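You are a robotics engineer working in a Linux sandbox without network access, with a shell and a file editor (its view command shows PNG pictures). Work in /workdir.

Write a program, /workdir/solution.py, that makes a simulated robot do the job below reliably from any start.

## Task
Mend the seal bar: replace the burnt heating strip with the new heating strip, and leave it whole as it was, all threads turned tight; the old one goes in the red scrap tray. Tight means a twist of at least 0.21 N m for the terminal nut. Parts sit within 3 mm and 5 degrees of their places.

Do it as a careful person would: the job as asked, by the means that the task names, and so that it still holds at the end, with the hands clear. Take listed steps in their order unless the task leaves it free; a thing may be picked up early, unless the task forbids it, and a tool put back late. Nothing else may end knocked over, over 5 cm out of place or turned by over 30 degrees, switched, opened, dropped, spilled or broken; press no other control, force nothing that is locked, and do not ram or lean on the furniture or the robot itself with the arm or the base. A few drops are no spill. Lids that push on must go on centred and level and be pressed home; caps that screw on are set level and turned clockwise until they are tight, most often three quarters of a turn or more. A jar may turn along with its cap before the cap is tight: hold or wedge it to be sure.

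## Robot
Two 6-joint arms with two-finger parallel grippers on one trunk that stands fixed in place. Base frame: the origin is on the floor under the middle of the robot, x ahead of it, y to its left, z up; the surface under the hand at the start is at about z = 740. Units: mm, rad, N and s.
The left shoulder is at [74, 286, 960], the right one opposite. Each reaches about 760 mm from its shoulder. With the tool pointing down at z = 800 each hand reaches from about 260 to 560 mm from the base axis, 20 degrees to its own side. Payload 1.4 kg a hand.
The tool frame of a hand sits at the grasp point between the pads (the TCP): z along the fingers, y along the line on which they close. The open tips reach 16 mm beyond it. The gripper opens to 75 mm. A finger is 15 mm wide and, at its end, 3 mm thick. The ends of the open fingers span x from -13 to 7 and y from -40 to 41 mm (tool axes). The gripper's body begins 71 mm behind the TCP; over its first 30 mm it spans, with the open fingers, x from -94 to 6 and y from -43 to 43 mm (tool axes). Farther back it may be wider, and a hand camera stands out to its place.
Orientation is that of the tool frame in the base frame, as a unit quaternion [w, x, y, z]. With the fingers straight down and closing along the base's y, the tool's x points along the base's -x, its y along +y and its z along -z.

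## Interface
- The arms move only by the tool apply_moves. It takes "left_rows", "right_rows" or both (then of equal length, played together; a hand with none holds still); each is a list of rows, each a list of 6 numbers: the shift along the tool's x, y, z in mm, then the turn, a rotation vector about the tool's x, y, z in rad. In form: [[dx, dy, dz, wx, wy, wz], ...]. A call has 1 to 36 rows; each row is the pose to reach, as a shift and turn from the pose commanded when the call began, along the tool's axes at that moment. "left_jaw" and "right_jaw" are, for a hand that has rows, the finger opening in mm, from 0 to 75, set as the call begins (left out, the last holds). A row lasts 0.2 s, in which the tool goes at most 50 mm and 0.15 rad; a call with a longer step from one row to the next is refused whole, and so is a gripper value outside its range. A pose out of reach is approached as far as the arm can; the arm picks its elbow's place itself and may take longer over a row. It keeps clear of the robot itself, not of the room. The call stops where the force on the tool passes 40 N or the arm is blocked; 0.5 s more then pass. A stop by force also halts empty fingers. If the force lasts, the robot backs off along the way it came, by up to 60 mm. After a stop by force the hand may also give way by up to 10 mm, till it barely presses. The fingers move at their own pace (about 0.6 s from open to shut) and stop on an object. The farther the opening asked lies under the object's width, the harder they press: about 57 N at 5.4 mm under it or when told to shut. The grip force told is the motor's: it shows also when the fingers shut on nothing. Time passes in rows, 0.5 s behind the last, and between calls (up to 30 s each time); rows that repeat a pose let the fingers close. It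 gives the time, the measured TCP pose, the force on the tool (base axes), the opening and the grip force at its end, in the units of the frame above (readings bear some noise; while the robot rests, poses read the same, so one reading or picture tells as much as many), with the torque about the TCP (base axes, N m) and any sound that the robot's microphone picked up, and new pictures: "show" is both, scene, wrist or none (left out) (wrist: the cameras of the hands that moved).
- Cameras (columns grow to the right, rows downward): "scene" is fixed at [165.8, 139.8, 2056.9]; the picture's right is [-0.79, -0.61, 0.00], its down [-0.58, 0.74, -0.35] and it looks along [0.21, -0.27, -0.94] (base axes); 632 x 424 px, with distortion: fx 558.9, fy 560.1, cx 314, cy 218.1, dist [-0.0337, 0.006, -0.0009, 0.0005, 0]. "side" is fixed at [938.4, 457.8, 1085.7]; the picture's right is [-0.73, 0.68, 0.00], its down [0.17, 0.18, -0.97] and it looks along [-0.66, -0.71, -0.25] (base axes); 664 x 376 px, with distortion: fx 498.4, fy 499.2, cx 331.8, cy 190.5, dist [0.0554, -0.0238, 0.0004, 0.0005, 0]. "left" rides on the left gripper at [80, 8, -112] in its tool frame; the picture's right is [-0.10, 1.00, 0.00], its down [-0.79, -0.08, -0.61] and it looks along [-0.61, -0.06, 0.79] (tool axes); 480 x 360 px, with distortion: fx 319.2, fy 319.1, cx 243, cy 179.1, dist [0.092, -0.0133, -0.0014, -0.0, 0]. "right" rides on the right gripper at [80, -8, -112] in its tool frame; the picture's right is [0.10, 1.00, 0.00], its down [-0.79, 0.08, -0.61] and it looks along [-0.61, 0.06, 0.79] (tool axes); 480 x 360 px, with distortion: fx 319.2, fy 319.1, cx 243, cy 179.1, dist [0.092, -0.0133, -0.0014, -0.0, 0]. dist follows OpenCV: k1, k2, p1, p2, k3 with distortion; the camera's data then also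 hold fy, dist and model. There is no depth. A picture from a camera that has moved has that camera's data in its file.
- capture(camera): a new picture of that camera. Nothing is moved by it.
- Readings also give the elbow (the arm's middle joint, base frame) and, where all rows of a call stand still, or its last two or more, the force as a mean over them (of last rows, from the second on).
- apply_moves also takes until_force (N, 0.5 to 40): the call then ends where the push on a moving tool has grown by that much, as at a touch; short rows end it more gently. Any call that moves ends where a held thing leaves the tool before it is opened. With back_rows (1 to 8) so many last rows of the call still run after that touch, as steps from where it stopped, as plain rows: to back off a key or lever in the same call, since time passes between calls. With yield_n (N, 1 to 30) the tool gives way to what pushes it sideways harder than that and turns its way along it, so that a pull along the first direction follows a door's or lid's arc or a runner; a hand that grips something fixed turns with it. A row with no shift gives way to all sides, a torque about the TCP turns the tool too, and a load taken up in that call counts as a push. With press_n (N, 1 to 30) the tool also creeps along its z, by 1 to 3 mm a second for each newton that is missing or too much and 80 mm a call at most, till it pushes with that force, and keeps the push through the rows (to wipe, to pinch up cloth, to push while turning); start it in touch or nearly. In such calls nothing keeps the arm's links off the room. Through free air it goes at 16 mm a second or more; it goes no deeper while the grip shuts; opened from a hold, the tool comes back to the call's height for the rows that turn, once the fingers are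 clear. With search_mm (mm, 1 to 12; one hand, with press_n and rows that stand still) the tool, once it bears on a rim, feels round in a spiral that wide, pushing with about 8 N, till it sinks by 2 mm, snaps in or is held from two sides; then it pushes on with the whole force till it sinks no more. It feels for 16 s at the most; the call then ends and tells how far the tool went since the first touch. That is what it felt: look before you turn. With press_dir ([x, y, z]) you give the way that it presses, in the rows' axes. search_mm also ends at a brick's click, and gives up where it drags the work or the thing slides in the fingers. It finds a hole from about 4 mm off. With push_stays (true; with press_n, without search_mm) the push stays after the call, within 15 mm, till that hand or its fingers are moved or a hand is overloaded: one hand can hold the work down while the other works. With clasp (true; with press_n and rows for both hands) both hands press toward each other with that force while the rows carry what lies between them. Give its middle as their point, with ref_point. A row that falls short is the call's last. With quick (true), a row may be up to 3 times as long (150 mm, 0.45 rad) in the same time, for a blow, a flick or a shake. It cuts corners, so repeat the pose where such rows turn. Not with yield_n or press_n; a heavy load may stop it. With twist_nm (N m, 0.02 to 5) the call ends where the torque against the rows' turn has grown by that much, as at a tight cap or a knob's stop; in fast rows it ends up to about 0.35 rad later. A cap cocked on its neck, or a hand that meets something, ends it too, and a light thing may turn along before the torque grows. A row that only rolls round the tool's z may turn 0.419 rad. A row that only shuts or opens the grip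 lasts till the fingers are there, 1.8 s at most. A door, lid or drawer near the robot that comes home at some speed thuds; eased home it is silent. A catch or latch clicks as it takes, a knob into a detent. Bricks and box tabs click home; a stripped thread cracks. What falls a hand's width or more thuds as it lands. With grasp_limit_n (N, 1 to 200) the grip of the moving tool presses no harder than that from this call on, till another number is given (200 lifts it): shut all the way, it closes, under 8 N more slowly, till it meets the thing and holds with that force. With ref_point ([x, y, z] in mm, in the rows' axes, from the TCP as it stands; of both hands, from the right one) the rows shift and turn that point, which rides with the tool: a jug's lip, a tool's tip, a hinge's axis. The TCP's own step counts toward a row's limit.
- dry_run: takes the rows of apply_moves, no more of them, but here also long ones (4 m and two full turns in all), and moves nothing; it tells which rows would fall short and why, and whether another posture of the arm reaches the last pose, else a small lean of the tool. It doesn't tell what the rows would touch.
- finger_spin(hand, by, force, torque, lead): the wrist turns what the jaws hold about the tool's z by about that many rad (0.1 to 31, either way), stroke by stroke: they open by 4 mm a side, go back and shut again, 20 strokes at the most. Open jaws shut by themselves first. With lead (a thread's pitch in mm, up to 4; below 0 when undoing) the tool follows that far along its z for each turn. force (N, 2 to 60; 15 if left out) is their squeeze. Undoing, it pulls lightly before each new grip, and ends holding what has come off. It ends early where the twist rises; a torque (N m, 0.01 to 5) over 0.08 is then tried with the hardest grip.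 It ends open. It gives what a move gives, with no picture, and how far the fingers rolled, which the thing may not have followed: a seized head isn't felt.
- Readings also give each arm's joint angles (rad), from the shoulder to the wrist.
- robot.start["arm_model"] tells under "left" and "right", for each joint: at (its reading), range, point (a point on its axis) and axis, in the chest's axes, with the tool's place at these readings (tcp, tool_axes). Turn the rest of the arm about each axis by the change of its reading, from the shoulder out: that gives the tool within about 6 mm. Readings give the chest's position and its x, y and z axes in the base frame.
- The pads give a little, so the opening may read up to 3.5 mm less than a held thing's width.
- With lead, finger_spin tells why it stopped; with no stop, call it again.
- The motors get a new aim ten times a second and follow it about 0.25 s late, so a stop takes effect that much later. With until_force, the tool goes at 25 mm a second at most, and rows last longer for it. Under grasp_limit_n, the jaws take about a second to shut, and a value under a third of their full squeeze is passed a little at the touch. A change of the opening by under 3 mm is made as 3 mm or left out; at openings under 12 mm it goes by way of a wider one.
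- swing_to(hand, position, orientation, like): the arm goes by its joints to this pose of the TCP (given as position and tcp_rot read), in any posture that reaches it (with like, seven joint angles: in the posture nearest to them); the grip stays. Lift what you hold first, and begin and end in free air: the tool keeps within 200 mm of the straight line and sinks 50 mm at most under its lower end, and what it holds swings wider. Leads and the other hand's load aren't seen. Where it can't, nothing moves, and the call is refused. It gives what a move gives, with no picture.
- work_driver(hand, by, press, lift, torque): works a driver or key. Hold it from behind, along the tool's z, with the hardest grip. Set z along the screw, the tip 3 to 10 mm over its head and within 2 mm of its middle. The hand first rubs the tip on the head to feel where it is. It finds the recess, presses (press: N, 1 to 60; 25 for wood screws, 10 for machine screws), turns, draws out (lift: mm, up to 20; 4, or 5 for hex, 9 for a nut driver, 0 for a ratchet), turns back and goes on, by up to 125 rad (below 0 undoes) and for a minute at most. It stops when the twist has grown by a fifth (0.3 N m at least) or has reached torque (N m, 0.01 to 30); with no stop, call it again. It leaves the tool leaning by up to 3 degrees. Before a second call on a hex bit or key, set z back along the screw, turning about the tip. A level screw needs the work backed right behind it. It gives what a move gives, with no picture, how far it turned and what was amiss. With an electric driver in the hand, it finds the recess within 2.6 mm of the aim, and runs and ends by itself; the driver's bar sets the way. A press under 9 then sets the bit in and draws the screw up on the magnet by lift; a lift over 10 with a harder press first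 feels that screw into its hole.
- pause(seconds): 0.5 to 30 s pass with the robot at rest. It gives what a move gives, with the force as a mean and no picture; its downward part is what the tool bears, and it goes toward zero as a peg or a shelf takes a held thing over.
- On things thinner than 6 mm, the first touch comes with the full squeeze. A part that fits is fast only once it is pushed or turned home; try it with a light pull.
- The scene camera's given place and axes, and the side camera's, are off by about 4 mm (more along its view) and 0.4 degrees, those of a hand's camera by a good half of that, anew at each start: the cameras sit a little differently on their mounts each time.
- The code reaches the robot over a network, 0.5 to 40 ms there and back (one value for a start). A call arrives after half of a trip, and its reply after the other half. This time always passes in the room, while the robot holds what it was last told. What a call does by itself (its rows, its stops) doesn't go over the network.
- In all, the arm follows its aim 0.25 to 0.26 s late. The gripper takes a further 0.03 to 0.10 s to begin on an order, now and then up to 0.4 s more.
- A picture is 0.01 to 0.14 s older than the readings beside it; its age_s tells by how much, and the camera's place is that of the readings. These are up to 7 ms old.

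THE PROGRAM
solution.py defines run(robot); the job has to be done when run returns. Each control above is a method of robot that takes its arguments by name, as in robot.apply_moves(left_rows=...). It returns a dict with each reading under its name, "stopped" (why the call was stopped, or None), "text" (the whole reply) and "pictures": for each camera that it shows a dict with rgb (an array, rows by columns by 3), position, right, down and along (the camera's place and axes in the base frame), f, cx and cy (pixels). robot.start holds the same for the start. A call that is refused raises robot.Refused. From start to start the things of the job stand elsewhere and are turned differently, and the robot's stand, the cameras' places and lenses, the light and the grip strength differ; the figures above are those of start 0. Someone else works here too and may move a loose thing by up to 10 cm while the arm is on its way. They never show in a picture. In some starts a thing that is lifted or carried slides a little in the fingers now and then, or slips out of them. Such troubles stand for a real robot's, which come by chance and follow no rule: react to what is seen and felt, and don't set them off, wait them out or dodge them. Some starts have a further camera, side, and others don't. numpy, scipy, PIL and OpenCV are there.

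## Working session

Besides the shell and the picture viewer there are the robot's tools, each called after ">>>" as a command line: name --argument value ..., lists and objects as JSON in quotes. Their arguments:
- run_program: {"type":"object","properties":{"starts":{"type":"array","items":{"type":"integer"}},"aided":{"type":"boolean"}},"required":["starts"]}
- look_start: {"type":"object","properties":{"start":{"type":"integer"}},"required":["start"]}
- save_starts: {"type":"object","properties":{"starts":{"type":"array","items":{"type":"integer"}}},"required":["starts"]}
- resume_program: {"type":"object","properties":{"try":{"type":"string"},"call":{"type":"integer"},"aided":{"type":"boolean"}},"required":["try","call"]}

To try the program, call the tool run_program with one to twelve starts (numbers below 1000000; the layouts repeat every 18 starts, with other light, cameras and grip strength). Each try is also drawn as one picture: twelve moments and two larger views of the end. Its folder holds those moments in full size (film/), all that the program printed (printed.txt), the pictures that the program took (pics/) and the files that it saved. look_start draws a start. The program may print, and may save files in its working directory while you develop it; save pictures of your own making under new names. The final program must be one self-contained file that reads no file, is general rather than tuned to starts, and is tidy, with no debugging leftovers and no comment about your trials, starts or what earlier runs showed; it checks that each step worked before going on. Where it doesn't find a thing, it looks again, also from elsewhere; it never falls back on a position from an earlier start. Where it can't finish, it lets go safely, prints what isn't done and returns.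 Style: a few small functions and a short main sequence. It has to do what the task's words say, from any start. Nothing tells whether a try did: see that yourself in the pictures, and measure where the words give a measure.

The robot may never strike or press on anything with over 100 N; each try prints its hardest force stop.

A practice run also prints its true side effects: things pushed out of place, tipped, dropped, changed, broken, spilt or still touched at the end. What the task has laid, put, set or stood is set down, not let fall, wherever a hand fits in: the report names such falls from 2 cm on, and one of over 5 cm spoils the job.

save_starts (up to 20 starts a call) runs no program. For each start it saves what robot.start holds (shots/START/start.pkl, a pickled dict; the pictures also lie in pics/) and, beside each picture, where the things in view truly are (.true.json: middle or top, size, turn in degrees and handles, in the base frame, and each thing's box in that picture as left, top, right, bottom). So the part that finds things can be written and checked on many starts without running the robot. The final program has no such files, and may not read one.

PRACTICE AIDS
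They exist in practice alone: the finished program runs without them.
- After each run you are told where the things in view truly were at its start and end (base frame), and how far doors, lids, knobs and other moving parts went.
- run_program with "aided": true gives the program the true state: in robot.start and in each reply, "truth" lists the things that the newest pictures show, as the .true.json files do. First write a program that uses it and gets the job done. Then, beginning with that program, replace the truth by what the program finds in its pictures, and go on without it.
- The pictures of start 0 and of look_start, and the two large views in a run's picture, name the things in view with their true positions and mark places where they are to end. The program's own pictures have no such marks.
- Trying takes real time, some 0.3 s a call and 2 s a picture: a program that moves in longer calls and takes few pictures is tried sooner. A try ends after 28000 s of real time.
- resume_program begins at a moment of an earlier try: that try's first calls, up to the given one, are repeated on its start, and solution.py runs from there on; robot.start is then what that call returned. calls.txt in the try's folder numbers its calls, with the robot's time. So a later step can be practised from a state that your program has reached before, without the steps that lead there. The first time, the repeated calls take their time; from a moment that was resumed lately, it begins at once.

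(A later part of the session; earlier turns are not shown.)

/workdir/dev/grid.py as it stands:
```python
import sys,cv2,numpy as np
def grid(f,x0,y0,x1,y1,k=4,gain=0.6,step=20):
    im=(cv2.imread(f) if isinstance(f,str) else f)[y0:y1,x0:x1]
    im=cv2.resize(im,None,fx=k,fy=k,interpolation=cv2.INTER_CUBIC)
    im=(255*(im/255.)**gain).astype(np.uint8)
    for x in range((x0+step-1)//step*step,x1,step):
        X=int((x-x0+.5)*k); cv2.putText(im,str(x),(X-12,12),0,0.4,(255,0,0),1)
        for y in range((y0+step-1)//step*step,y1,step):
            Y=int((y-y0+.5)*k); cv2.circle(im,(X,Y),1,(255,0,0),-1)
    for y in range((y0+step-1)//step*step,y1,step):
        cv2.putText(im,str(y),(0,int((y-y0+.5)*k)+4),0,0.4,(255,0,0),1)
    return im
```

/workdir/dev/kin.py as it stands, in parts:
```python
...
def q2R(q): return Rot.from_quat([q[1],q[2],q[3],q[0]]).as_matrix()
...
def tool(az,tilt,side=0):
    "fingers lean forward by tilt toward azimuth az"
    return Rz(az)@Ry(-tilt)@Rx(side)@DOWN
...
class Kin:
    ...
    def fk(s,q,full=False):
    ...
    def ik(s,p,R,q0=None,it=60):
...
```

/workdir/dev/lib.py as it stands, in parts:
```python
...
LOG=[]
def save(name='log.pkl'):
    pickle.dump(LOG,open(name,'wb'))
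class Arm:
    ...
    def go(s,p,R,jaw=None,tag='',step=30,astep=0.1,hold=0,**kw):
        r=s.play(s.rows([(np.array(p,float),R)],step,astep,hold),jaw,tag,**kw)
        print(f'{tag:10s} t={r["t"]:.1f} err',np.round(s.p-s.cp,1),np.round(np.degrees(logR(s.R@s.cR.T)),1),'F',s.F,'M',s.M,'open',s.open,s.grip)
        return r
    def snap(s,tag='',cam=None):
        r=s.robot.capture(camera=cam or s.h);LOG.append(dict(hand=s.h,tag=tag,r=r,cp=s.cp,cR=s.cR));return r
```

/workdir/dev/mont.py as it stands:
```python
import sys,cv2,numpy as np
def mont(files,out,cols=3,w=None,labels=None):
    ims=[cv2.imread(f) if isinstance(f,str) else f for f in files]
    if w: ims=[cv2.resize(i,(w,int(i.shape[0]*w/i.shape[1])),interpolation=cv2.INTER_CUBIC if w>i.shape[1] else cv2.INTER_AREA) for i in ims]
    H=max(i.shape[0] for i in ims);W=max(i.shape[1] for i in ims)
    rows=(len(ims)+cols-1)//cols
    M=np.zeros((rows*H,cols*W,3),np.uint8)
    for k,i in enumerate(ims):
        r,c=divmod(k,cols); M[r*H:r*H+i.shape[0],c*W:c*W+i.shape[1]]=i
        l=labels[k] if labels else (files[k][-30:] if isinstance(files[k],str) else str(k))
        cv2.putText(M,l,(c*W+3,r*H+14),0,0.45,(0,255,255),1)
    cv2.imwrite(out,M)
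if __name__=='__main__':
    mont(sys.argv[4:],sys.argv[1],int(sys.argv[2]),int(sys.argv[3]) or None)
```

View /workdir/view/a.png

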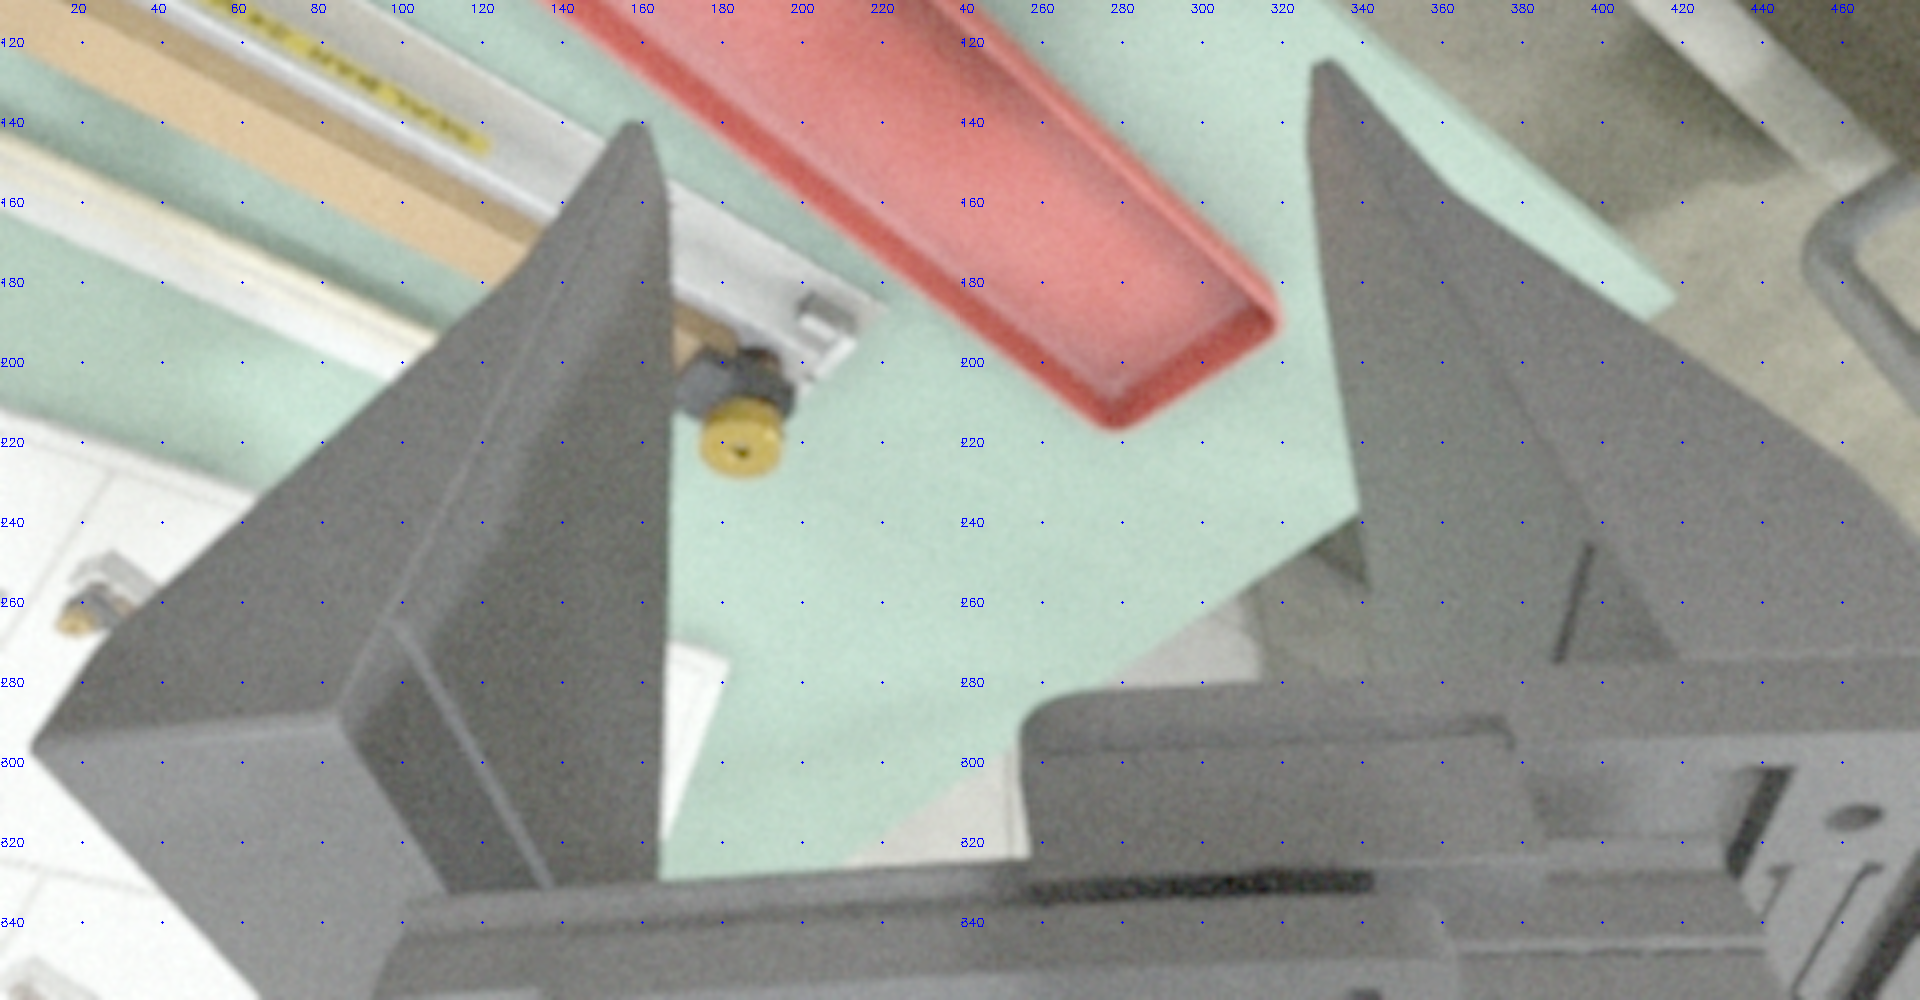

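```bash
cd /workdir; cat > solution.py <<'E'
import sys,os,time
sys.path.insert(0,'/workdir/dev')
from lib import *
def run(robot):
    LOG.append(dict(tag='start',r=robot.start))
    t0=time.time()
    try:
        A=Arm(robot,'right');Lf=Arm(robot,'left')
        D=np.radians
        A.go([400,-130,950],tool(D(0),0),tag='r')
        Lf.go([400,200,900],tool(D(-90),D(50)),tag='l')
        Lf.go([380,60,950],tool(D(-90),D(50)),tag='l',show='wrist')
        Lf.go([380,40,1040],tool(D(-90),D(50)),tag='l',show='wrist')
        Lf.go([380,10,880],tool(D(-90),D(50)),tag='l',show='wrist')
        A.go([400,-130,930],tool(D(-80),0),tag='r');Lf.snap('l2')
        A.go([400,-130,930],tool(D(-80),0),jaw=20,hold=4,tag='r');Lf.snap('l2')
        Lf.go([300,300,950],tool(D(0),D(0)),tag='l')
        A.go([400,-130,950],tool(D(0),0),tag='r')
        A.go([270,-400,830],tool(D(-20),D(-10)),tag='r')
        for j in (75,50,28,14,0):
            A.go([270,-400,830],tool(D(-20),D(-10)),jaw=j,hold=5,tag='jaw',show='wrist')
        Lf.go([450,130,900],tool(D(-20),D(-10)),tag='l')
        Lf.go([440,110,815],tool(D(-20),D(-10)),tag='l')
        for j in (75,50,28,14,0):
            Lf.go([440,110,815],tool(D(-20),D(-10)),jaw=j,hold=5,tag='jaw',show='wrist')
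        print('real',time.time()-t0)
        p=np.array([440,110,850.]);R=tool(D(-20),D(20))
        Lf.go(p,R,tag='l')
        for ax in range(3):
            for d in (0,1,2,3,4,5,6,7,8,7,6,5,4,3,2,1,0,0):
                Lf.go(p+np.eye(3)[ax]*d,R,tag=f'step{ax} {d}')
        print('real',time.time()-t0)
        for k in range(4):
            Lf.go(p,R,tag='hold',hold=10)
        print('real',time.time()-t0)
    finally:
        save()
E
```

```text
(no output)
```

>>> run_program --starts '[4]'

```text
start 4: the program ran to its end; ended at 100 s after 83 calls; force stops 0; side effects: none; picture: runs/003_start4/film.png
truly, at the start (base frame, mm): new heating strip middle [443.0, -176.0, 756.0], turned -134.0 degrees; non-stick cover middle [368.0, -135.0, 775.0], turned -135.0 degrees; end clamp middle [475.0, -29.0, 787.0], turned -135.0 degrees; end clamp middle [262.0, -242.0, 787.0], turned 45.0 degrees; terminal nut middle [480.0, -23.0, 802.0], turned -135.0 degrees; terminal nut middle [257.0, -247.0, 802.0], turned -135.0 degrees; scrap top [215.0, -108.0, 744.0], turned -142.0 degrees; seal bar middle [368.0, -135.0, 775.0], turned -135.0 degrees; red scrap tray middle [215.0, -108.0, 752.0], turned -142.0 degrees; strip rest middle [461.0, -194.0, 747.0], turned -134.0 degrees; leaflet middle [606.0, -345.0, 873.0], turned -132.0 degrees; figure seven type block middle [104.0, -525.0, 761.0], turned -135.0 degrees; type tray middle [16.0, -473.0, 746.0], turned -135.0 degrees; figure two type block middle [22.0, -514.0, 761.0], turned -135.0 degrees; figure four type block middle [68.0, -561.0, 761.0], turned -135.0 degrees
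truly, at the end (base frame, mm): new heating strip middle [443.0, -176.0, 756.0], turned -134.0 degrees; non-stick cover middle [368.0, -135.0, 775.0], turned -135.0 degrees; end clamp middle [475.0, -29.0, 787.0], turned -135.0 degrees; end clamp middle [262.0, -242.0, 787.0], turned 45.0 degrees; terminal nut middle [480.0, -23.0, 802.0], turned -135.0 degrees; terminal nut middle [257.0, -247.0, 802.0], turned -135.0 degrees; burnt heating strip middle [368.0, -135.0, 778.0], turned -135.0 degrees; scrap top [215.0, -108.0, 744.0], turned -142.0 degrees; figure seven type block middle [104.0, -525.0, 761.0], turned -135.0 degrees; figure four type block middle [68.0, -561.0, 761.0], turned -135.0 degrees; type tray middle [16.0, -473.0, 746.0], turned -135.0 degrees; seal bar middle [368.0, -135.0, 775.0], turned -135.0 degrees; strip rest middle [461.0, -194.0, 747.0], turned -134.0 degrees; red scrap tray middle [215.0, -108.0, 752.0], turned -142.0 degrees; leaflet middle [606.0, -345.0, 873.0], turned -132.0 degrees; frame nut middle [-155.0, -460.0, 748.0], turned 45.0 degrees
0.8  2.3] F [ 1.1  0.7 -0.5] M [-0.03  0.    0.01] open 0.0 38.6
step2 1    t=77.4 err [-18.8  22.4   1.9] [-0.  -0.8  2.3] F [ 0.3  0.1 -1.4] M [-0.02  0.   -0.03] open 0.0 38.3
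step2 2    t=78.2 err [-18.8  22.1   1.7] [-0.  -0.8  2.3] F [-0.6  0.9 -0.9] M [-0.02 -0.03 -0.04] open 0.0 39.0
step2 3    t=78.9 err [-18.4  22.2   1.3] [-0.  -0.8  2.3] F [-0.7  1.  -1.2] M [-0.01  0.   -0.05] open 0.0 38.7
step2 4    t=79.6 err [-18.8  22.2   0.3] [-0.  -0.8  2.3] F [-0.3  0.5 -1.2] M [-0.04 -0.03 -0.05] open 0.0 38.7
step2 5    t=80.3 err [-18.6  21.9  -0.1] [-0.  -0.6  2.3] F [ 0.   0.7 -1.3] M [-0.02 -0.03  0.  ] open 0.0 38.5
step2 6    t=81.0 err [-19.1  22.   -1.2] [-0.  -0.5  2.3] F [-2.1  1.6 -1.7] M [-0.04 -0.05 -0.03] open 0.0 38.1
step2 7    t=81.7 err [-19.5  22.3  -1.8] [ 0.  -0.4  2.3] F [ 0.4  0.5 -1.8] M [-0.05  0.   -0.07] open 0.0 38.7
step2 8    t=82.5 err [-19.7  22.4  -2.1] [ 0.  -0.3  2.3] F [-0.3  1.  -1.7] M [-0.01 -0.05 -0.04] open 0.0 38.6
step2 7    t=83.2 err [-19.4  22.4  -1.1] [ 0.  -0.3  2.3] F [ 0.   0.6 -1.3] M [-0.06  0.01 -0.03] open 0.0 38.1
step2 6    t=83.9 err [-19.5  22.3  -0.1] [ 0.  -0.3  2.3] F [ 1.   0.  -0.7] M [-0.03  0.   -0.05] open 0.0 39.0
step2 5    t=84.6 err [-19.5  22.3   0.9] [ 0.  -0.3  2.3] F [ 0.5  0.8 -0.8] M [ 0.02  0.02 -0.02] open 0.0 38.5
step2 4    t=85.3 err [-19.4  22.4   1.7] [ 0.  -0.3  2.3] F [ 1.4  0.5 -0.2] M [ 0.    0.02 -0.03] open 0.0 38.3
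step2 3    t=86.0 err [-19.1  22.    3. ] [-0.  -0.5  2.3] F [ 3.2  0.6 -0.5] M [ 0.02  0.06 -0.06] open 0.0 38.5
step2 2    t=86.8 err [-18.6  21.8   3.9] [-0.  -0.6  2.3] F [ 0.5 -0.5 -0.7] M [-0.02  0.04 -0.02] open 0.0 39.2
step2 1    t=87.5 err [-17.7  21.7   4.9] [-0.2 -0.8  2.2] F [ 1.  -0.4 -1. ] M [0.04 0.05 0.02] open 0.0 38.4
step2 0    t=88.2 err [-17.3  21.2   6. ] [-0.2 -1.   2.2] F [ 1.3  0.7 -0.2] M [ 0.    0.05 -0.04] open 0.0 39.1
step2 0    t=88.9 err [-17.3  21.2   6. ] [-0.2 -1.   2.2] F [ 1.4 -0.4  0.7] M [-0.03  0.04 -0.03] open 0.0 38.6
real 50.268247842788696
hold       t=91.6 err [-17.3  21.2   6. ] [-0.2 -1.   2.2] F [ 0.9 -1.   0.1] M [-0.04  0.04 -0.03] open 0.0 38.8
hold       t=94.3 err [-17.3  21.2   6. ] [-0.2 -1.   2.2] F [ 0.9 -0.4  0.2] M [-0.01  0.04 -0.03] open 0.0 38.6
hold       t=97.1 err [-17.3  21.2   6. ] [-0.2 -1.   2.2] F [1.5 0.1 0.8] M [-0.02  0.08  0.  ] open 0.0 38.1
hold       t=99.8 err [-17.3  21.2   6. ] [-0.2 -1.   2.2] F [ 1.2 -0.4  0.3] M [ 0.    0.07 -0.03] open 0.0 38.8
real 55.40654230117798
```

```bash
cd /workdir; cat runs/003_start4/printed.txt | cut -c1-130; python3 dev/mont.py view/a.png 4 480 $(ls runs/003_start4/pics/*{left,right}.png | sort | tail -n +3)
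```

```text
r          t=1.8 err [-0.9 -0.4  1.7] [ 0.6 -0.1  0.2] F [-4.8 -2.8 -2.1] M [ 0.02 -0.02  0.01] open 75.0 0.0
l          t=6.0 err [-0.9  3.1  0.5] [ 0.3 -0.2  0.4] F [-3.8 -1.3 -0.2] M [ 0.08 -0.03  0.04] open 75.0 0.1
l          t=7.5 err [-3.1  1.2 -6.1] [ 0.1  1.3 -0.1] F [ 1.1  1.  -1.5] M [-0.04  0.04 -0.06] open 75.0 0.0
l          t=8.8 err [-0.7 -0.3 -1.4] [-0.5  0.  -0.1] F [-0.6  0.4 -2.1] M [-0.05 -0.04 -0.03] open 75.0 0.1
l          t=10.5 err [ 2.5 -0.7  6.6] [-0.7 -0.6 -0.1] F [ 1.4 -1.2  2.1] M [ 0.03  0.04 -0.02] open 75.0 0.1
r          t=13.9 err [-0.3  0.5 -3.2] [-0.3  0.5  0.3] F [-0.8 -0.4 -0.5] M [0.   0.01 0.05] open 75.0 0.0
r          t=15.8 err [-0.1  0.7 -3.1] [-0.3  0.4  0.4] F [1.7 1.3 0.4] M [ 0.03  0.02 -0.01] open 20.2 0.1
l          t=19.9 err [-0.9 -1.8 -0.5] [-0.2 -0.3 -0.3] F [-1.2  1.3  0.2] M [-0.04  0.04  0.  ] open 75.0 0.0
r          t=23.2 err [ 0.4 -1.4  1.6] [ 0.1 -0.5 -0.5] F [1.4 0.  0.1] M [-0.01  0.03 -0.03] open 20.2 0.1
r          t=26.0 err [1.2 1.1 2.6] [ 0.1 -0.4 -0.3] F [1.  1.  0.8] M [ 0.03  0.01 -0.04] open 20.2 0.1
jaw        t=28.1 err [0.9 0.9 2.7] [ 0.3 -0.3 -0. ] F [0.1 0.9 1. ] M [0.   0.   0.03] open 75.0 0.1
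jaw        t=30.0 err [0.7 0.4 2.7] [-0.1 -0.3 -0. ] F [ 0.7 -0.3  0.3] M [0.03 0.03 0.02] open 49.9 0.0
jaw        t=31.9 err [-0.4  0.7  1.3] [ 0.1 -0.2 -0. ] F [0.2 0.1 0.3] M [ 0.    0.04 -0.02] open 28.1 0.1
jaw        t=33.9 err [-0.5  0.7  1.3] [ 0.1 -0.2 -0. ] F [ 0.4 -0.5  0.5] M [0.01 0.04 0.  ] open 13.9 0.1
jaw        t=35.8 err [-0.4  0.9  1.3] [ 0.1 -0.2 -0. ] F [-0.4  0.5  0.3] M [ 0.02  0.03 -0.02] open 0.0 38.7
l          t=37.9 err [-12.1  19.3   6.4] [-1.1 -3.4  2.8] F [-8.5  3.9 -2.2] M [-0.07 -0.2   0.04] open 75.0 0.0
l          t=39.0 err [-12.5  21.3  11.2] [-0.3 -2.2  2.3] F [-0.7  1.1  0.7] M [ 0.    0.04 -0.01] open 75.0 0.1
jaw        t=40.8 err [-12.5  21.3  11.3] [-0.3 -2.2  2.3] F [-0.1  0.7  0.7] M [ 0.05  0.01 -0.06] open 75.0 0.1
jaw        t=42.7 err [-12.6  21.2  11.3] [-0.3 -2.2  2.3] F [-0.1 -0.1  0.5] M [0.05 0.   0.01] open 49.9 0.0
jaw        t=44.6 err [-13.1  21.5   9.3] [-0.3 -2.   2.3] F [-0.1  0.   0.9] M [ 0.07  0.   -0.04] open 28.1 0.1
jaw        t=46.5 err [-13.7  21.4   8.8] [-0.1 -1.9  2.3] F [ 1.5  0.2 -0.1] M [ 0.04 -0.01 -0.03] open 13.9 0.1
jaw        t=48.5 err [-13.7  21.4   8.7] [-0.1 -1.9  2.3] F [-1.8  0.3  0.2] M [0.01 0.   0.  ] open 0.0 38.2
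real 28.455482006072998
l          t=50.2 err [-16.9  20.8   2.3] [ 0.  -0.5  2.1] F [ 4.4 -1.1  0.2] M [ 0.    0.05 -0.05] open 0.0 38.2
step0 0    t=50.9 err [-17.   20.8   2.2] [ 0.  -0.5  2.1] F [ 1.9 -1.1 -0.6] M [-0.02  0.04  0.01] open 0.0 38.1
step0 1    t=51.6 err [-18.   20.8   2.1] [ 0.  -0.5  2.1] F [ 1.3 -1.3 -0.9] M [ 0.    0.02 -0.05] open 0.0 38.7
step0 2    t=52.3 err [-18.8  21.2   2.1] [ 0.  -0.5  2.1] F [ 0.9 -1.   0.3] M [-0.01  0.02 -0.02] open 0.0 38.6
step0 3    t=53.0 err [-19.8  21.1   2.1] [ 0.  -0.4  2.1] F [-0.7  0.9 -1.4] M [-0.04 -0.02  0.04] open 0.0 38.1
step0 4    t=53.8 err [-20.1  21.4   2.4] [-0.  -0.6  2.3] F [-0.6  0.  -0.6] M [-0.05  0.    0.02] open 0.0 38.6
step0 5    t=54.5 err [-20.4  20.8   3.2] [-0.  -0.8  2.3] F [-1.1  0.3 -1. ] M [-0.01 -0.01  0.02] open 0.0 38.1
step0 6    t=55.2 err [-19.7  21.    4.2] [-0.2 -0.8  2.4] F [-0.8  0.2  0. ] M [0.   0.05 0.01] open 0.0 38.3
step0 7    t=55.9 err [-19.4  19.8   5.6] [-0.3 -1.2  2.2] F [-3.4  1.  -1.1] M [-0.02  0.   -0.03] open 0.0 38.2
step0 8    t=56.6 err [-18.4  19.7   6.8] [-0.4 -1.4  2.3] F [-3.   1.4 -0.2] M [-0.06 -0.02 -0.02] open 0.0 38.6
step0 7    t=57.4 err [-17.4  19.7   7. ] [-0.4 -1.4  2.3] F [-0.5 -0.4 -0.1] M [-0.03 -0.01 -0.02] open 0.0 38.6
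step0 6    t=58.1 err [-16.5  19.4   7.1] [-0.4 -1.4  2.3] F [ 1.5 -0.5 -0.3] M [-0.06  0.04 -0.02] open 0.0 38.5
step0 5    t=58.8 err [-15.7  19.1   7.3] [-0.4 -1.4  2.3] F [ 0.5 -0.9  0.2] M [-0.02  0.    0.  ] open 0.0 38.8
step0 4    t=59.5 err [-14.8  19.    7.2] [-0.4 -1.4  2.3] F [ 1.5 -0.3  0.1] M [ 0.02 -0.02 -0.04] open 0.0 38.8
step0 3    t=60.2 err [-15.6  19.5   5.8] [-0.3 -1.2  2.2] F [ 2.8 -0.6  0.5] M [ 0.02  0.02 -0.04] open 0.0 38.9
step0 2    t=60.9 err [-16.3  20.3   4.2] [-0.2 -0.8  2.2] F [ 1.2 -0.2  0. ] M [-0.04  0.03 -0.03] open 0.0 38.6
step0 1    t=61.6 err [-16.5  20.7   2.8] [-0.  -0.8  2.1] F [ 2.7 -0.8 -0.3] M [ 0.    0.03 -0.03] open 0.0 38.4
step0 0    t=62.4 err [-17.6  21.3   1.4] [ 0.  -0.5  2.1] F [ 2.5 -0.7 -0.4] M [ 0.    0.02 -0.02] open 0.0 39.0
step0 0    t=63.1 err [-17.6  21.3   1.4] [ 0.  -0.5  2.1] F [ 3.2 -0.8 -0.7] M [-0.03  0.03 -0.03] open 0.0 38.5
step1 0    t=63.8 err [-17.6  21.3   1.4] [ 0.  -0.5  2.1] F [ 2.5 -1.1 -0.2] M [-0.01  0.01 -0.05] open 0.0 38.7
step1 1    t=64.5 err [-18.2  20.6   1.8] [ 0.  -0.5  2.1] F [ 2.7 -1.  -0.1] M [0.02 0.05 0.02] open 0.0 38.5
step1 2    t=65.2 err [-17.9  20.1   1.6] [-0.  -0.5  2.3] F [ 2.4 -0.9 -1.1] M [-0.03  0.01  0.  ] open 0.0 38.9
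step1 3    t=66.0 err [-17.5  19.9   2.3] [-0.  -0.6  2.4] F [ 1.3 -0.8 -0.1] M [0.02 0.01 0.  ] open 0.0 38.5
step1 4    t=66.7 err [-18.   19.5   2.6] [-0.  -0.6  2.4] F [ 1.4 -1.1 -0.6] M [0.01 0.01 0.  ] open 0.0 38.8
step1 5    t=67.4 err [-18.4  18.9   2.3] [-0.  -0.5  2.4] F [ 1.4 -1.6 -0.7] M [-0.02 -0.01  0.03] open 0.0 38.5
step1 6    t=68.1 err [-18.4  17.9   2.3] [-0.  -0.5  2.4] F [ 2.5 -1.5 -0.7] M [ 0.01  0.02 -0.03] open 0.0 38.7
step1 7    t=68.8 err [-18.6  17.8   1.4] [ 0.  -0.4  2.4] F [ 1.9 -1.2  0. ] M [-0.01  0.03  0.01] open 0.0 39.0
step1 8    t=69.5 err [-19.3  17.3   1.7] [-0.  -0.5  2.4] F [ 2.6 -1.3 -0.1] M [0.   0.02 0.05] open 0.0 38.3
step1 7    t=70.3 err [-19.3  18.3   1.7] [-0.  -0.5  2.4] F [ 2.2 -1.4 -0.6] M [0.   0.03 0.01] open 0.0 38.8
step1 6    t=71.0 err [-19.4  19.2   1.7] [-0.  -0.5  2.4] F [ 1.3 -1.  -1.1] M [-0.03  0.06 -0.02] open 0.0 38.8
step1 5    t=71.7 err [-19.5  19.9   1.7] [-0.  -0.5  2.4] F [ 0.  -1.4 -0.6] M [ 0.    0.01 -0.01] open 0.0 39.0
step1 4    t=72.4 err [-19.7  20.3   1.8] [-0.  -0.5  2.3] F [ 0.6  0.  -1. ] M [0.04 0.07 0.  ] open 0.0 38.6
step1 3    t=73.1 err [-20.3  20.4   1.6] [ 0.1 -0.6  2.2] F [ 0.7  0.7 -0.2] M [0.03 0.03 0.  ] open 0.0 38.2
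step1 2    t=73.8 err [-20.2  21.4   1.7] [ 0.  -0.5  2.1] F [-0.7  1.6 -0.5] M [-0.02  0.02 -0.02] open 0.0 39.1
step1 1    t=74.6 err [-19.   21.9   2.4] [-0.  -0.8  2.1] F [-1.8  0.9 -0.9] M [0.01 0.01 0.  ] open 0.0 38.6
step1 0    t=75.3 err [-18.8  22.4   2.9] [-0.  -0.8  2.3] F [ 1.2 -0.4 -0.3] M [-0.01  0.   -0.02] open 0.0 38.8
step1 0    t=76.0 err [-18.8  22.4   2.7] [-0.  -0.8  2.3] F [-0.3  1.3 -0.4] M [-0.03  0.04 -0.03] open 0.0 38.6
step2 0    t=76.7 err [-18.8  22.4   2.7] [-0.  -0.8  2.3] F [ 1.1  0.7 -0.5] M [-0.03  0.    0.01] open 0.0 38.6
step2 1    t=77.4 err [-18.8  22.4   1.9] [-0.  -0.8  2.3] F [ 0.3  0.1 -1.4] M [-0.02  0.   -0.03] open 0.0 38.3
step2 2    t=78.2 err [-18.8  22.1   1.7] [-0.  -0.8  2.3] F [-0.6  0.9 -0.9] M [-0.02 -0.03 -0.04] open 0.0 39.0
step2 3    t=78.9 err [-18.4  22.2   1.3] [-0.  -0.8  2.3] F [-0.7  1.  -1.2] M [-0.01  0.   -0.05] open 0.0 38.7
step2 4    t=79.6 err [-18.8  22.2   0.3] [-0.  -0.8  2.3] F [-0.3  0.5 -1.2] M [-0.04 -0.03 -0.05] open 0.0 38.7
step2 5    t=80.3 err [-18.6  21.9  -0.1] [-0.  -0.6  2.3] F [ 0.   0.7 -1.3] M [-0.02 -0.03  0.  ] open 0.0 38.5
step2 6    t=81.0 err [-19.1  22.   -1.2] [-0.  -0.5  2.3] F [-2.1  1.6 -1.7] M [-0.04 -0.05 -0.03] open 0.0 38.1
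step2 7    t=81.7 err [-19.5  22.3  -1.8] [ 0.  -0.4  2.3] F [ 0.4  0.5 -1.8] M [-0.05  0.   -0.07] open 0.0 38.7
step2 8    t=82.5 err [-19.7  22.4  -2.1] [ 0.  -0.3  2.3] F [-0.3  1.  -1.7] M [-0.01 -0.05 -0.04] open 0.0 38.6
step2 7    t=83.2 err [-19.4  22.4  -1.1] [ 0.  -0.3  2.3] F [ 0.   0.6 -1.3] M [-0.06  0.01 -0.03] open 0.0 38.1
step2 6    t=83.9 err [-19.5  22.3  -0.1] [ 0.  -0.3  2.3] F [ 1.   0.  -0.7] M [-0.03  0.   -0.05] open 0.0 39.0
step2 5    t=84.6 err [-19.5  22.3   0.9] [ 0.  -0.3  2.3] F [ 0.5  0.8 -0.8] M [ 0.02  0.02 -0.02] open 0.0 38.5
step2 4    t=85.3 err [-19.4  22.4   1.7] [ 0.  -0.3  2.3] F [ 1.4  0.5 -0.2] M [ 0.    0.02 -0.03] open 0.0 38.3
step2 3    t=86.0 err [-19.1  22.    3. ] [-0.  -0.5  2.3] F [ 3.2  0.6 -0.5] M [ 0.02  0.06 -0.06] open 0.0 38.5
step2 2    t=86.8 err [-18.6  21.8   3.9] [-0.  -0.6  2.3] F [ 0.5 -0.5 -0.7] M [-0.02  0.04 -0.02] open 0.0 39.2
step2 1    t=87.5 err [-17.7  21.7   4.9] [-0.2 -0.8  2.2] F [ 1.  -0.4 -1. ] M [0.04 0.05 0.02] open 0.0 38.4
step2 0    t=88.2 err [-17.3  21.2   6. ] [-0.2 -1.   2.2] F [ 1.3  0.7 -0.2] M [ 0.    0.05 -0.04] open 0.0 39.1
step2 0    t=88.9 err [-17.3  21.2   6. ] [-0.2 -1.   2.2] F [ 1.4 -0.4  0.7] M [-0.03  0.04 -0.03] open 0.0 38.6
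real 50.268247842788696
hold       t=91.6 err [-17.3  21.2   6. ] [-0.2 -1.   2.2] F [ 0.9 -1.   0.1] M [-0.04  0.04 -0.03] open 0.0 38.8
hold       t=94.3 err [-17.3  21.2   6. ] [-0.2 -1.   2.2] F [ 0.9 -0.4  0.2] M [-0.01  0.04 -0.03] open 0.0 38.6
hold       t=97.1 err [-17.3  21.2   6. ] [-0.2 -1.   2.2] F [1.5 0.1 0.8] M [-0.02  0.08  0.  ] open 0.0 38.1
hold       t=99.8 err [-17.3  21.2   6. ] [-0.2 -1.   2.2] F [ 1.2 -0.4  0.3] M [ 0.    0.07 -0.03] open 0.0 38.8
real 55.40654230117798
```

View /workdir/view/a.png

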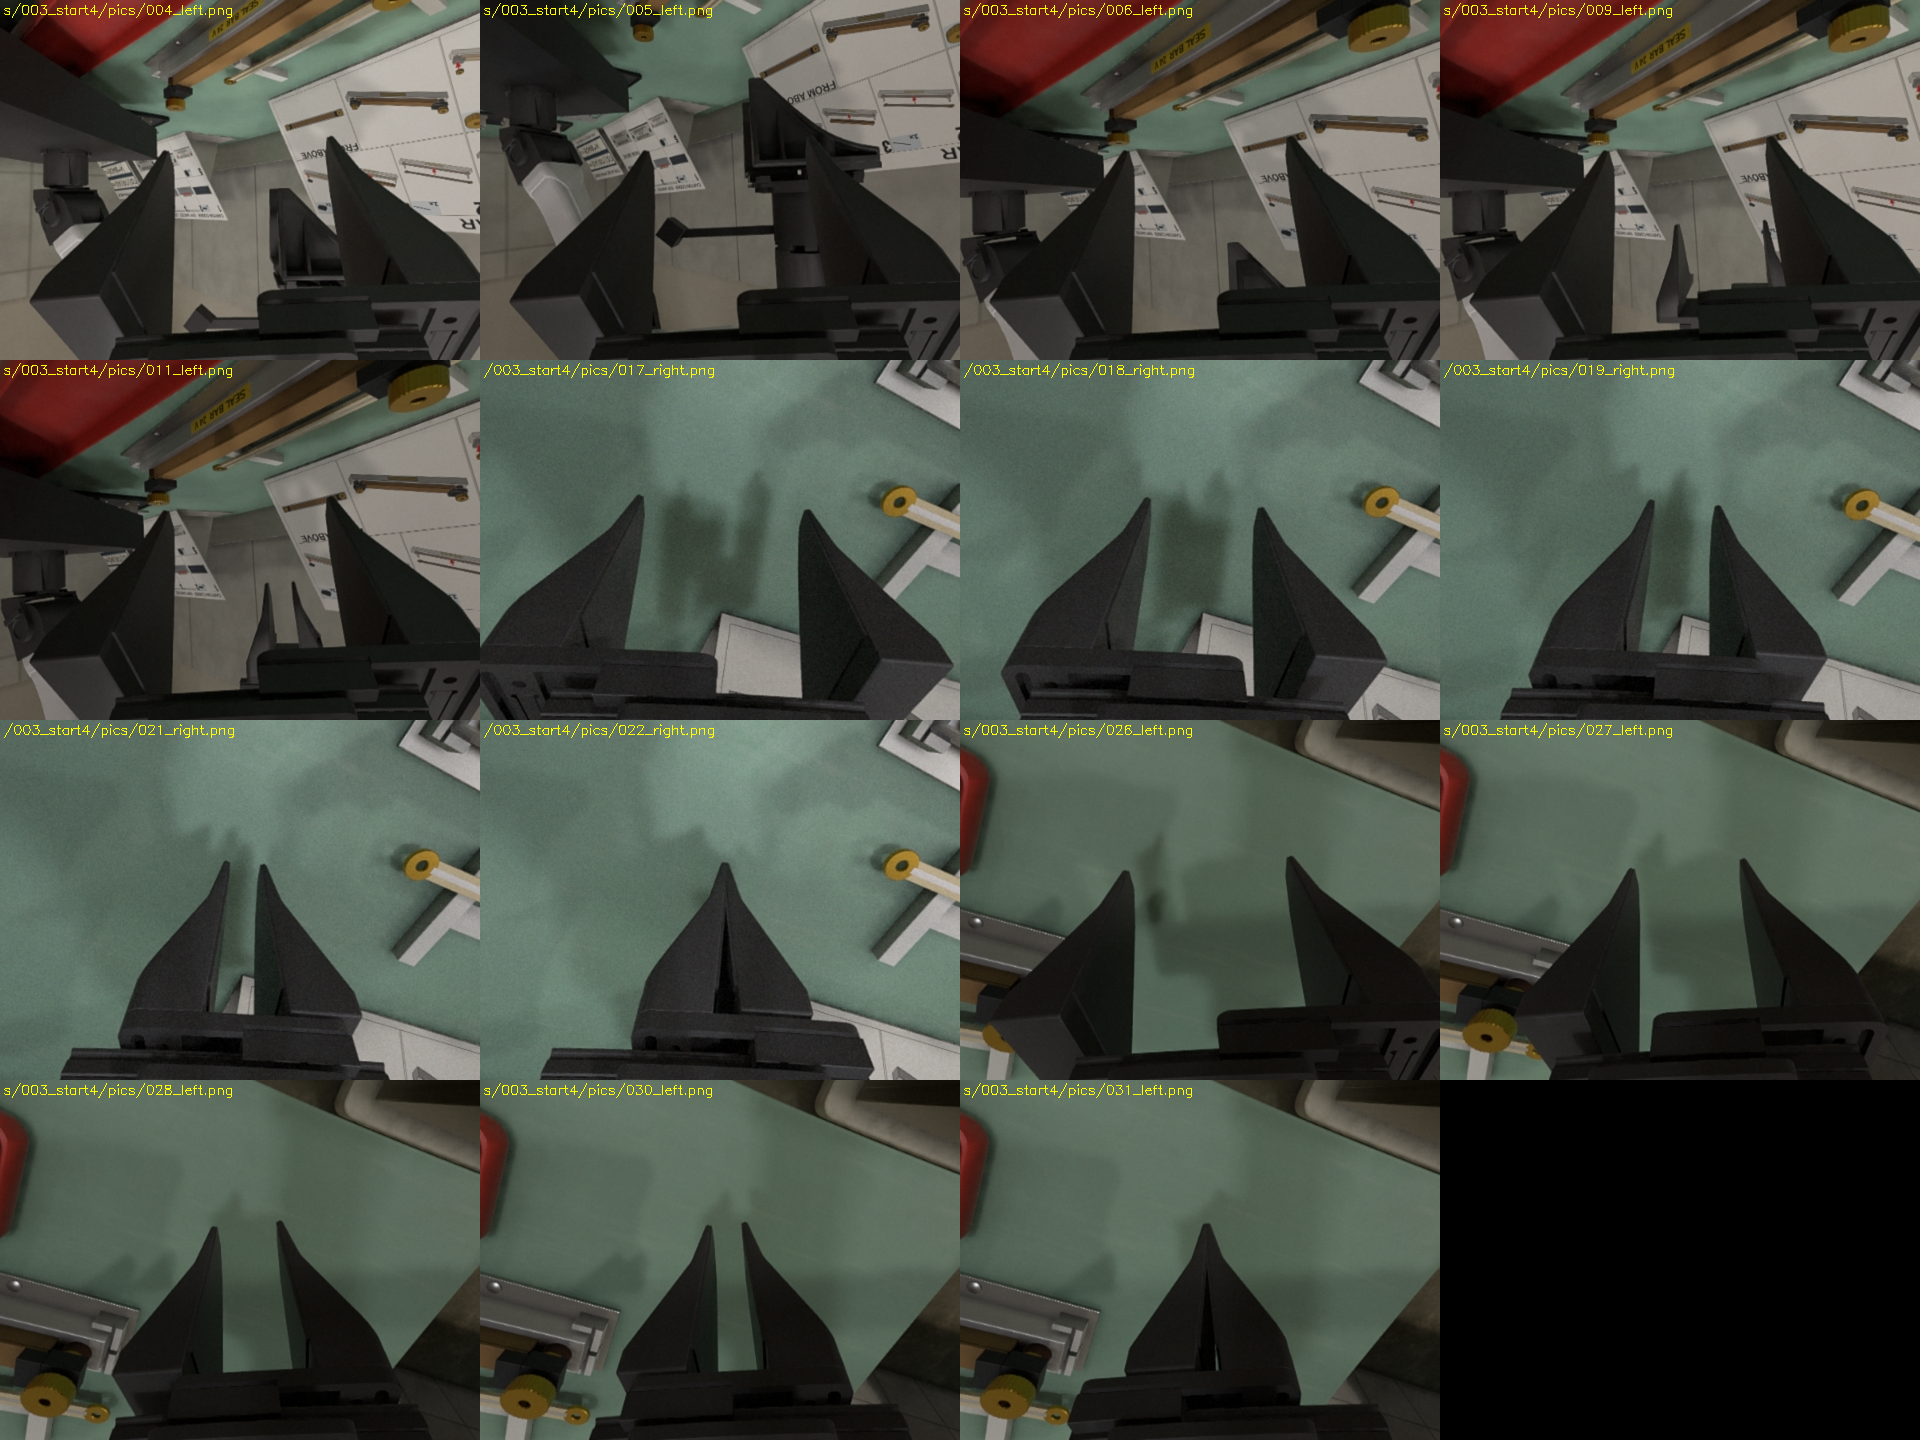

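```bash
cd /workdir; cat > dev/t3.py <<'E'
import sys;sys.path.insert(0,'dev')
from kin import *
import pickle
np.set_printoptions(suppress=True,linewidth=200)
L=pickle.load(open('runs/003_start4/log.pkl','rb'))
K={h:Kin(L[0]['r'],h) for h in('left','right')}
last={}
for l in L[1:]:
    r=l['r'];h=l['hand']
    if 't' not in r: continue
    q=np.array(r[h+'_joint angles'])[J]
    p,R=K[h].fk(q)
    qc,e=K[h].ik(l['cp'],l['cR'],q)
    qm,e=K[h].ik(np.array(r[h+'_position']),q2R(r[h+'_tcp_rot']),q)
    if l['tag'].startswith('step1') or l['tag']=='hold':continue
    print(h[0],l['tag'].ljust(8),'fkerr',(p-r[h+'_position']).round(1),'q-qc mrad',((q-qc)*1000).round(), 'moved',((q-last.get(h,q))*1000).round())
    last[h]=q
E
python3 dev/t3.py | head -42; python3 -c "
import sys;sys.path.insert(0,'dev')
from grid import *;from mont import mont
P='runs/003_start4/pics/'
mont([grid(P+'005_left.png',160,60,420,280,k=4,gain=0.45),grid(P+'004_left.png',170,160,400,340,k=4,gain=0.45)],'view/a.png',2,labels=['']*4)
"
```

```text
r r        fkerr [-0.6 -0.3 -0.1] q-qc mrad [ -3. -12.  13.  -5.  -9.  -7.] moved [0. 0. 0. 0. 0. 0.]
l l        fkerr [ 0.2 -0.3  0.1] q-qc mrad [ -6. -11.   9.  -5.   7.   2.] moved [0. 0. 0. 0. 0. 0.]
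l l        fkerr [ 0.2 -0.2  0.4] q-qc mrad [-3.  9.  9.  1. -9.  0.] moved [ 415. -110.  -10. -298.   80.  594.]
l l        fkerr [-0.1 -0.2  0.6] q-qc mrad [ -2.  -5.  14. -13. -11.  -1.] moved [  52.  -16. -347.  295.   21.   62.]
l l        fkerr [-0.2 -0.4 -0. ] q-qc mrad [ -4. -10.  -6.   1. -10.  -1.] moved [  70.  158.  434. -660.   37.   84.]
r r        fkerr [-0.1  0.2  0.1] q-qc mrad [ 3. 12. -5.  3.  2. -4.] moved [ -61. -182.  370. -173.   11. 1332.]
r r        fkerr [-0.3  0.  -0. ] q-qc mrad [ 3. 12. -5.  3.  2. -4.] moved [0. 0. 0. 0. 0. 0.]
l l        fkerr [ 0.2 -0.   0.1] q-qc mrad [ 5. -8.  8. -6. -4. -2.] moved [-529. -308.  -52.  918.  724.  822.]
r r        fkerr [-0.3 -0.  -0.5] q-qc mrad [ -3. -10.  11.  -7.   2.   5.] moved [   61.   184.  -372.   171.     0. -1320.]
r r        fkerr [ 0.2 -0.5  0.1] q-qc mrad [ 0. -7. -5.  7. -5.  4.] moved [-835. -232.  893. -485.    5. -490.]
r jaw      fkerr [ 0.5 -0.4 -0. ] q-qc mrad [ 0. -7. -5.  7. -5.  2.] moved [ 0.  0.  0.  0.  0. -2.]
r jaw      fkerr [ 0.5 -0.2 -0. ] q-qc mrad [ 2. -7. -5.  7. -0.  2.] moved [2. 0. 0. 0. 5. 0.]
r jaw      fkerr [ 0.2 -0.1  0.1] q-qc mrad [ 0. -7.  2.  2. -2. -0.] moved [-2.  0.  7. -5. -2. -2.]
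r jaw      fkerr [ 0.3 -0.1  0.1] q-qc mrad [ 0. -7.  2.  2. -2. -0.] moved [0. 0. 0. 0. 0. 0.]
r jaw      fkerr [ 0.2 -0.3  0.1] q-qc mrad [ 0. -7.  2.  2. -2. -0.] moved [0. 0. 0. 0. 0. 0.]
l l        fkerr [-0.1 -0.1 -0.4] q-qc mrad [ -32. -378.  708.  -39.    4.   18.] moved [  365.   845. -1033.   305.    -1.    72.]
l l        fkerr [ 0.1 -0.  -0.2] q-qc mrad [ -32. -182.  292. -147.    8.    9.] moved [  45.   58.  220. -253.   -4.   36.]
l jaw      fkerr [-0.1  0.1 -0.4] q-qc mrad [ -32. -182.  293. -147.    8.    9.] moved [0. 0. 1. 0. 0. 0.]
l jaw      fkerr [-0.   0.2 -0.4] q-qc mrad [ -32. -182.  293. -147.    8.    9.] moved [0. 0. 0. 0. 0. 0.]
l jaw      fkerr [-0.1  0.1 -0.4] q-qc mrad [ -32. -177.  293. -147.    8.    9.] moved [0. 5. 0. 0. 0. 0.]
l jaw      fkerr [-0.1 -0.1 -0.3] q-qc mrad [ -30. -177.  295. -148.   10.   11.] moved [ 2.  0.  2. -1.  2.  2.]
l jaw      fkerr [-0.6  0.1 -0.5] q-qc mrad [ -30. -177.  297. -148.   10.   11.] moved [0. 0. 2. 0. 0. 0.]
l l        fkerr [-0.4  0.3 -0.4] q-qc mrad [-25. -93. 135. -48.  10.  10.] moved [  26. -524.  731. -705.   57.   14.]
l step0 0  fkerr [-0.3  0.2 -0.3] q-qc mrad [-25. -93. 135. -48.   9.  10.] moved [ 0.  0.  0.  0. -1.  0.]
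l step0 1  fkerr [-0.3  0.2 -0.2] q-qc mrad [-24. -97. 140. -50.   9.  11.] moved [0. 0. 0. 0. 0. 0.]
l step0 2  fkerr [-0.4  0.2 -0.2] q-qc mrad [ -24. -100.  145.  -51.    9.   12.] moved [-1.  0.  0.  0.  0.  0.]
l step0 3  fkerr [-0.4  0.3 -0.2] q-qc mrad [ -23. -103.  150.  -53.   10.   13.] moved [0. 0. 0. 0. 0. 0.]
l step0 4  fkerr [-0.4 -0.3  0. ] q-qc mrad [ -21. -106.  153.  -55.   10.   14.] moved [ 0.  0. -2.  0.  0.  0.]
l step0 5  fkerr [ 0.2 -0.4  0.1] q-qc mrad [ -20. -109.  155.  -59.   10.   15.] moved [ 0.  0. -3. -2.  0.  0.]
l step0 6  fkerr [ 0.1 -0.5  0.2] q-qc mrad [ -21. -112.  156.  -60.   11.   16.] moved [-2.  0. -4.  0.  0.  0.]
l step0 7  fkerr [-0.4 -0.5  0.1] q-qc mrad [ -18. -115.  156.  -60.   11.   17.] moved [ 2.  0. -5.  2.  0.  0.]
l step0 8  fkerr [0.3 0.1 0.4] q-qc mrad [ -21. -119.  156.  -64.   11.   18.] moved [-4.  0. -5. -2.  0.  0.]
l step0 7  fkerr [-0.2  0.3  0.1] q-qc mrad [ -22. -115.  151.  -60.   11.   17.] moved [0. 0. 0. 2. 0. 0.]
l step0 6  fkerr [-0.4 -0.1 -0. ] q-qc mrad [ -21. -112.  146.  -58.   11.   16.] moved [2. 0. 0. 0. 0. 0.]
l step0 5  fkerr [-0.2  0.2 -0.2] q-qc mrad [ -22. -109.  141.  -57.   10.   15.] moved [0. 0. 0. 0. 0. 0.]
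l step0 4  fkerr [-0.1  0.3 -0.1] q-qc mrad [ -23. -106.  136.  -55.   10.   14.] moved [0. 0. 0. 0. 0. 0.]
l step0 3  fkerr [-0.2 -0.2 -0.1] q-qc mrad [ -23. -103.  136.  -53.   10.   13.] moved [2. 0. 5. 0. 0. 0.]
l step0 2  fkerr [-0.1 -0.3  0.1] q-qc mrad [ -24. -100.  136.  -51.    9.   12.] moved [0. 0. 5. 0. 0. 0.]
l step0 1  fkerr [-0.3  0.  -0. ] q-qc mrad [-25. -97. 137. -52.   9.  11.] moved [ 0.  0.  6. -2.  0.  0.]
l step0 0  fkerr [-0.  -0.2 -0.1] q-qc mrad [-25. -94. 139. -52.   9.  10.] moved [ 1. -1.  7. -2.  0.  0.]
l step0 0  fkerr [-0.  -0.2 -0.1] q-qc mrad [-25. -94. 139. -52.   9.  10.] moved [0. 0. 0. 0. 0. 0.]
l step2 0  fkerr [-0.3 -0.1 -0.2] q-qc mrad [ -26. -105.  151.  -57.    9.   10.] moved [ -1. -11.  12.  -5.   0.   0.]
```

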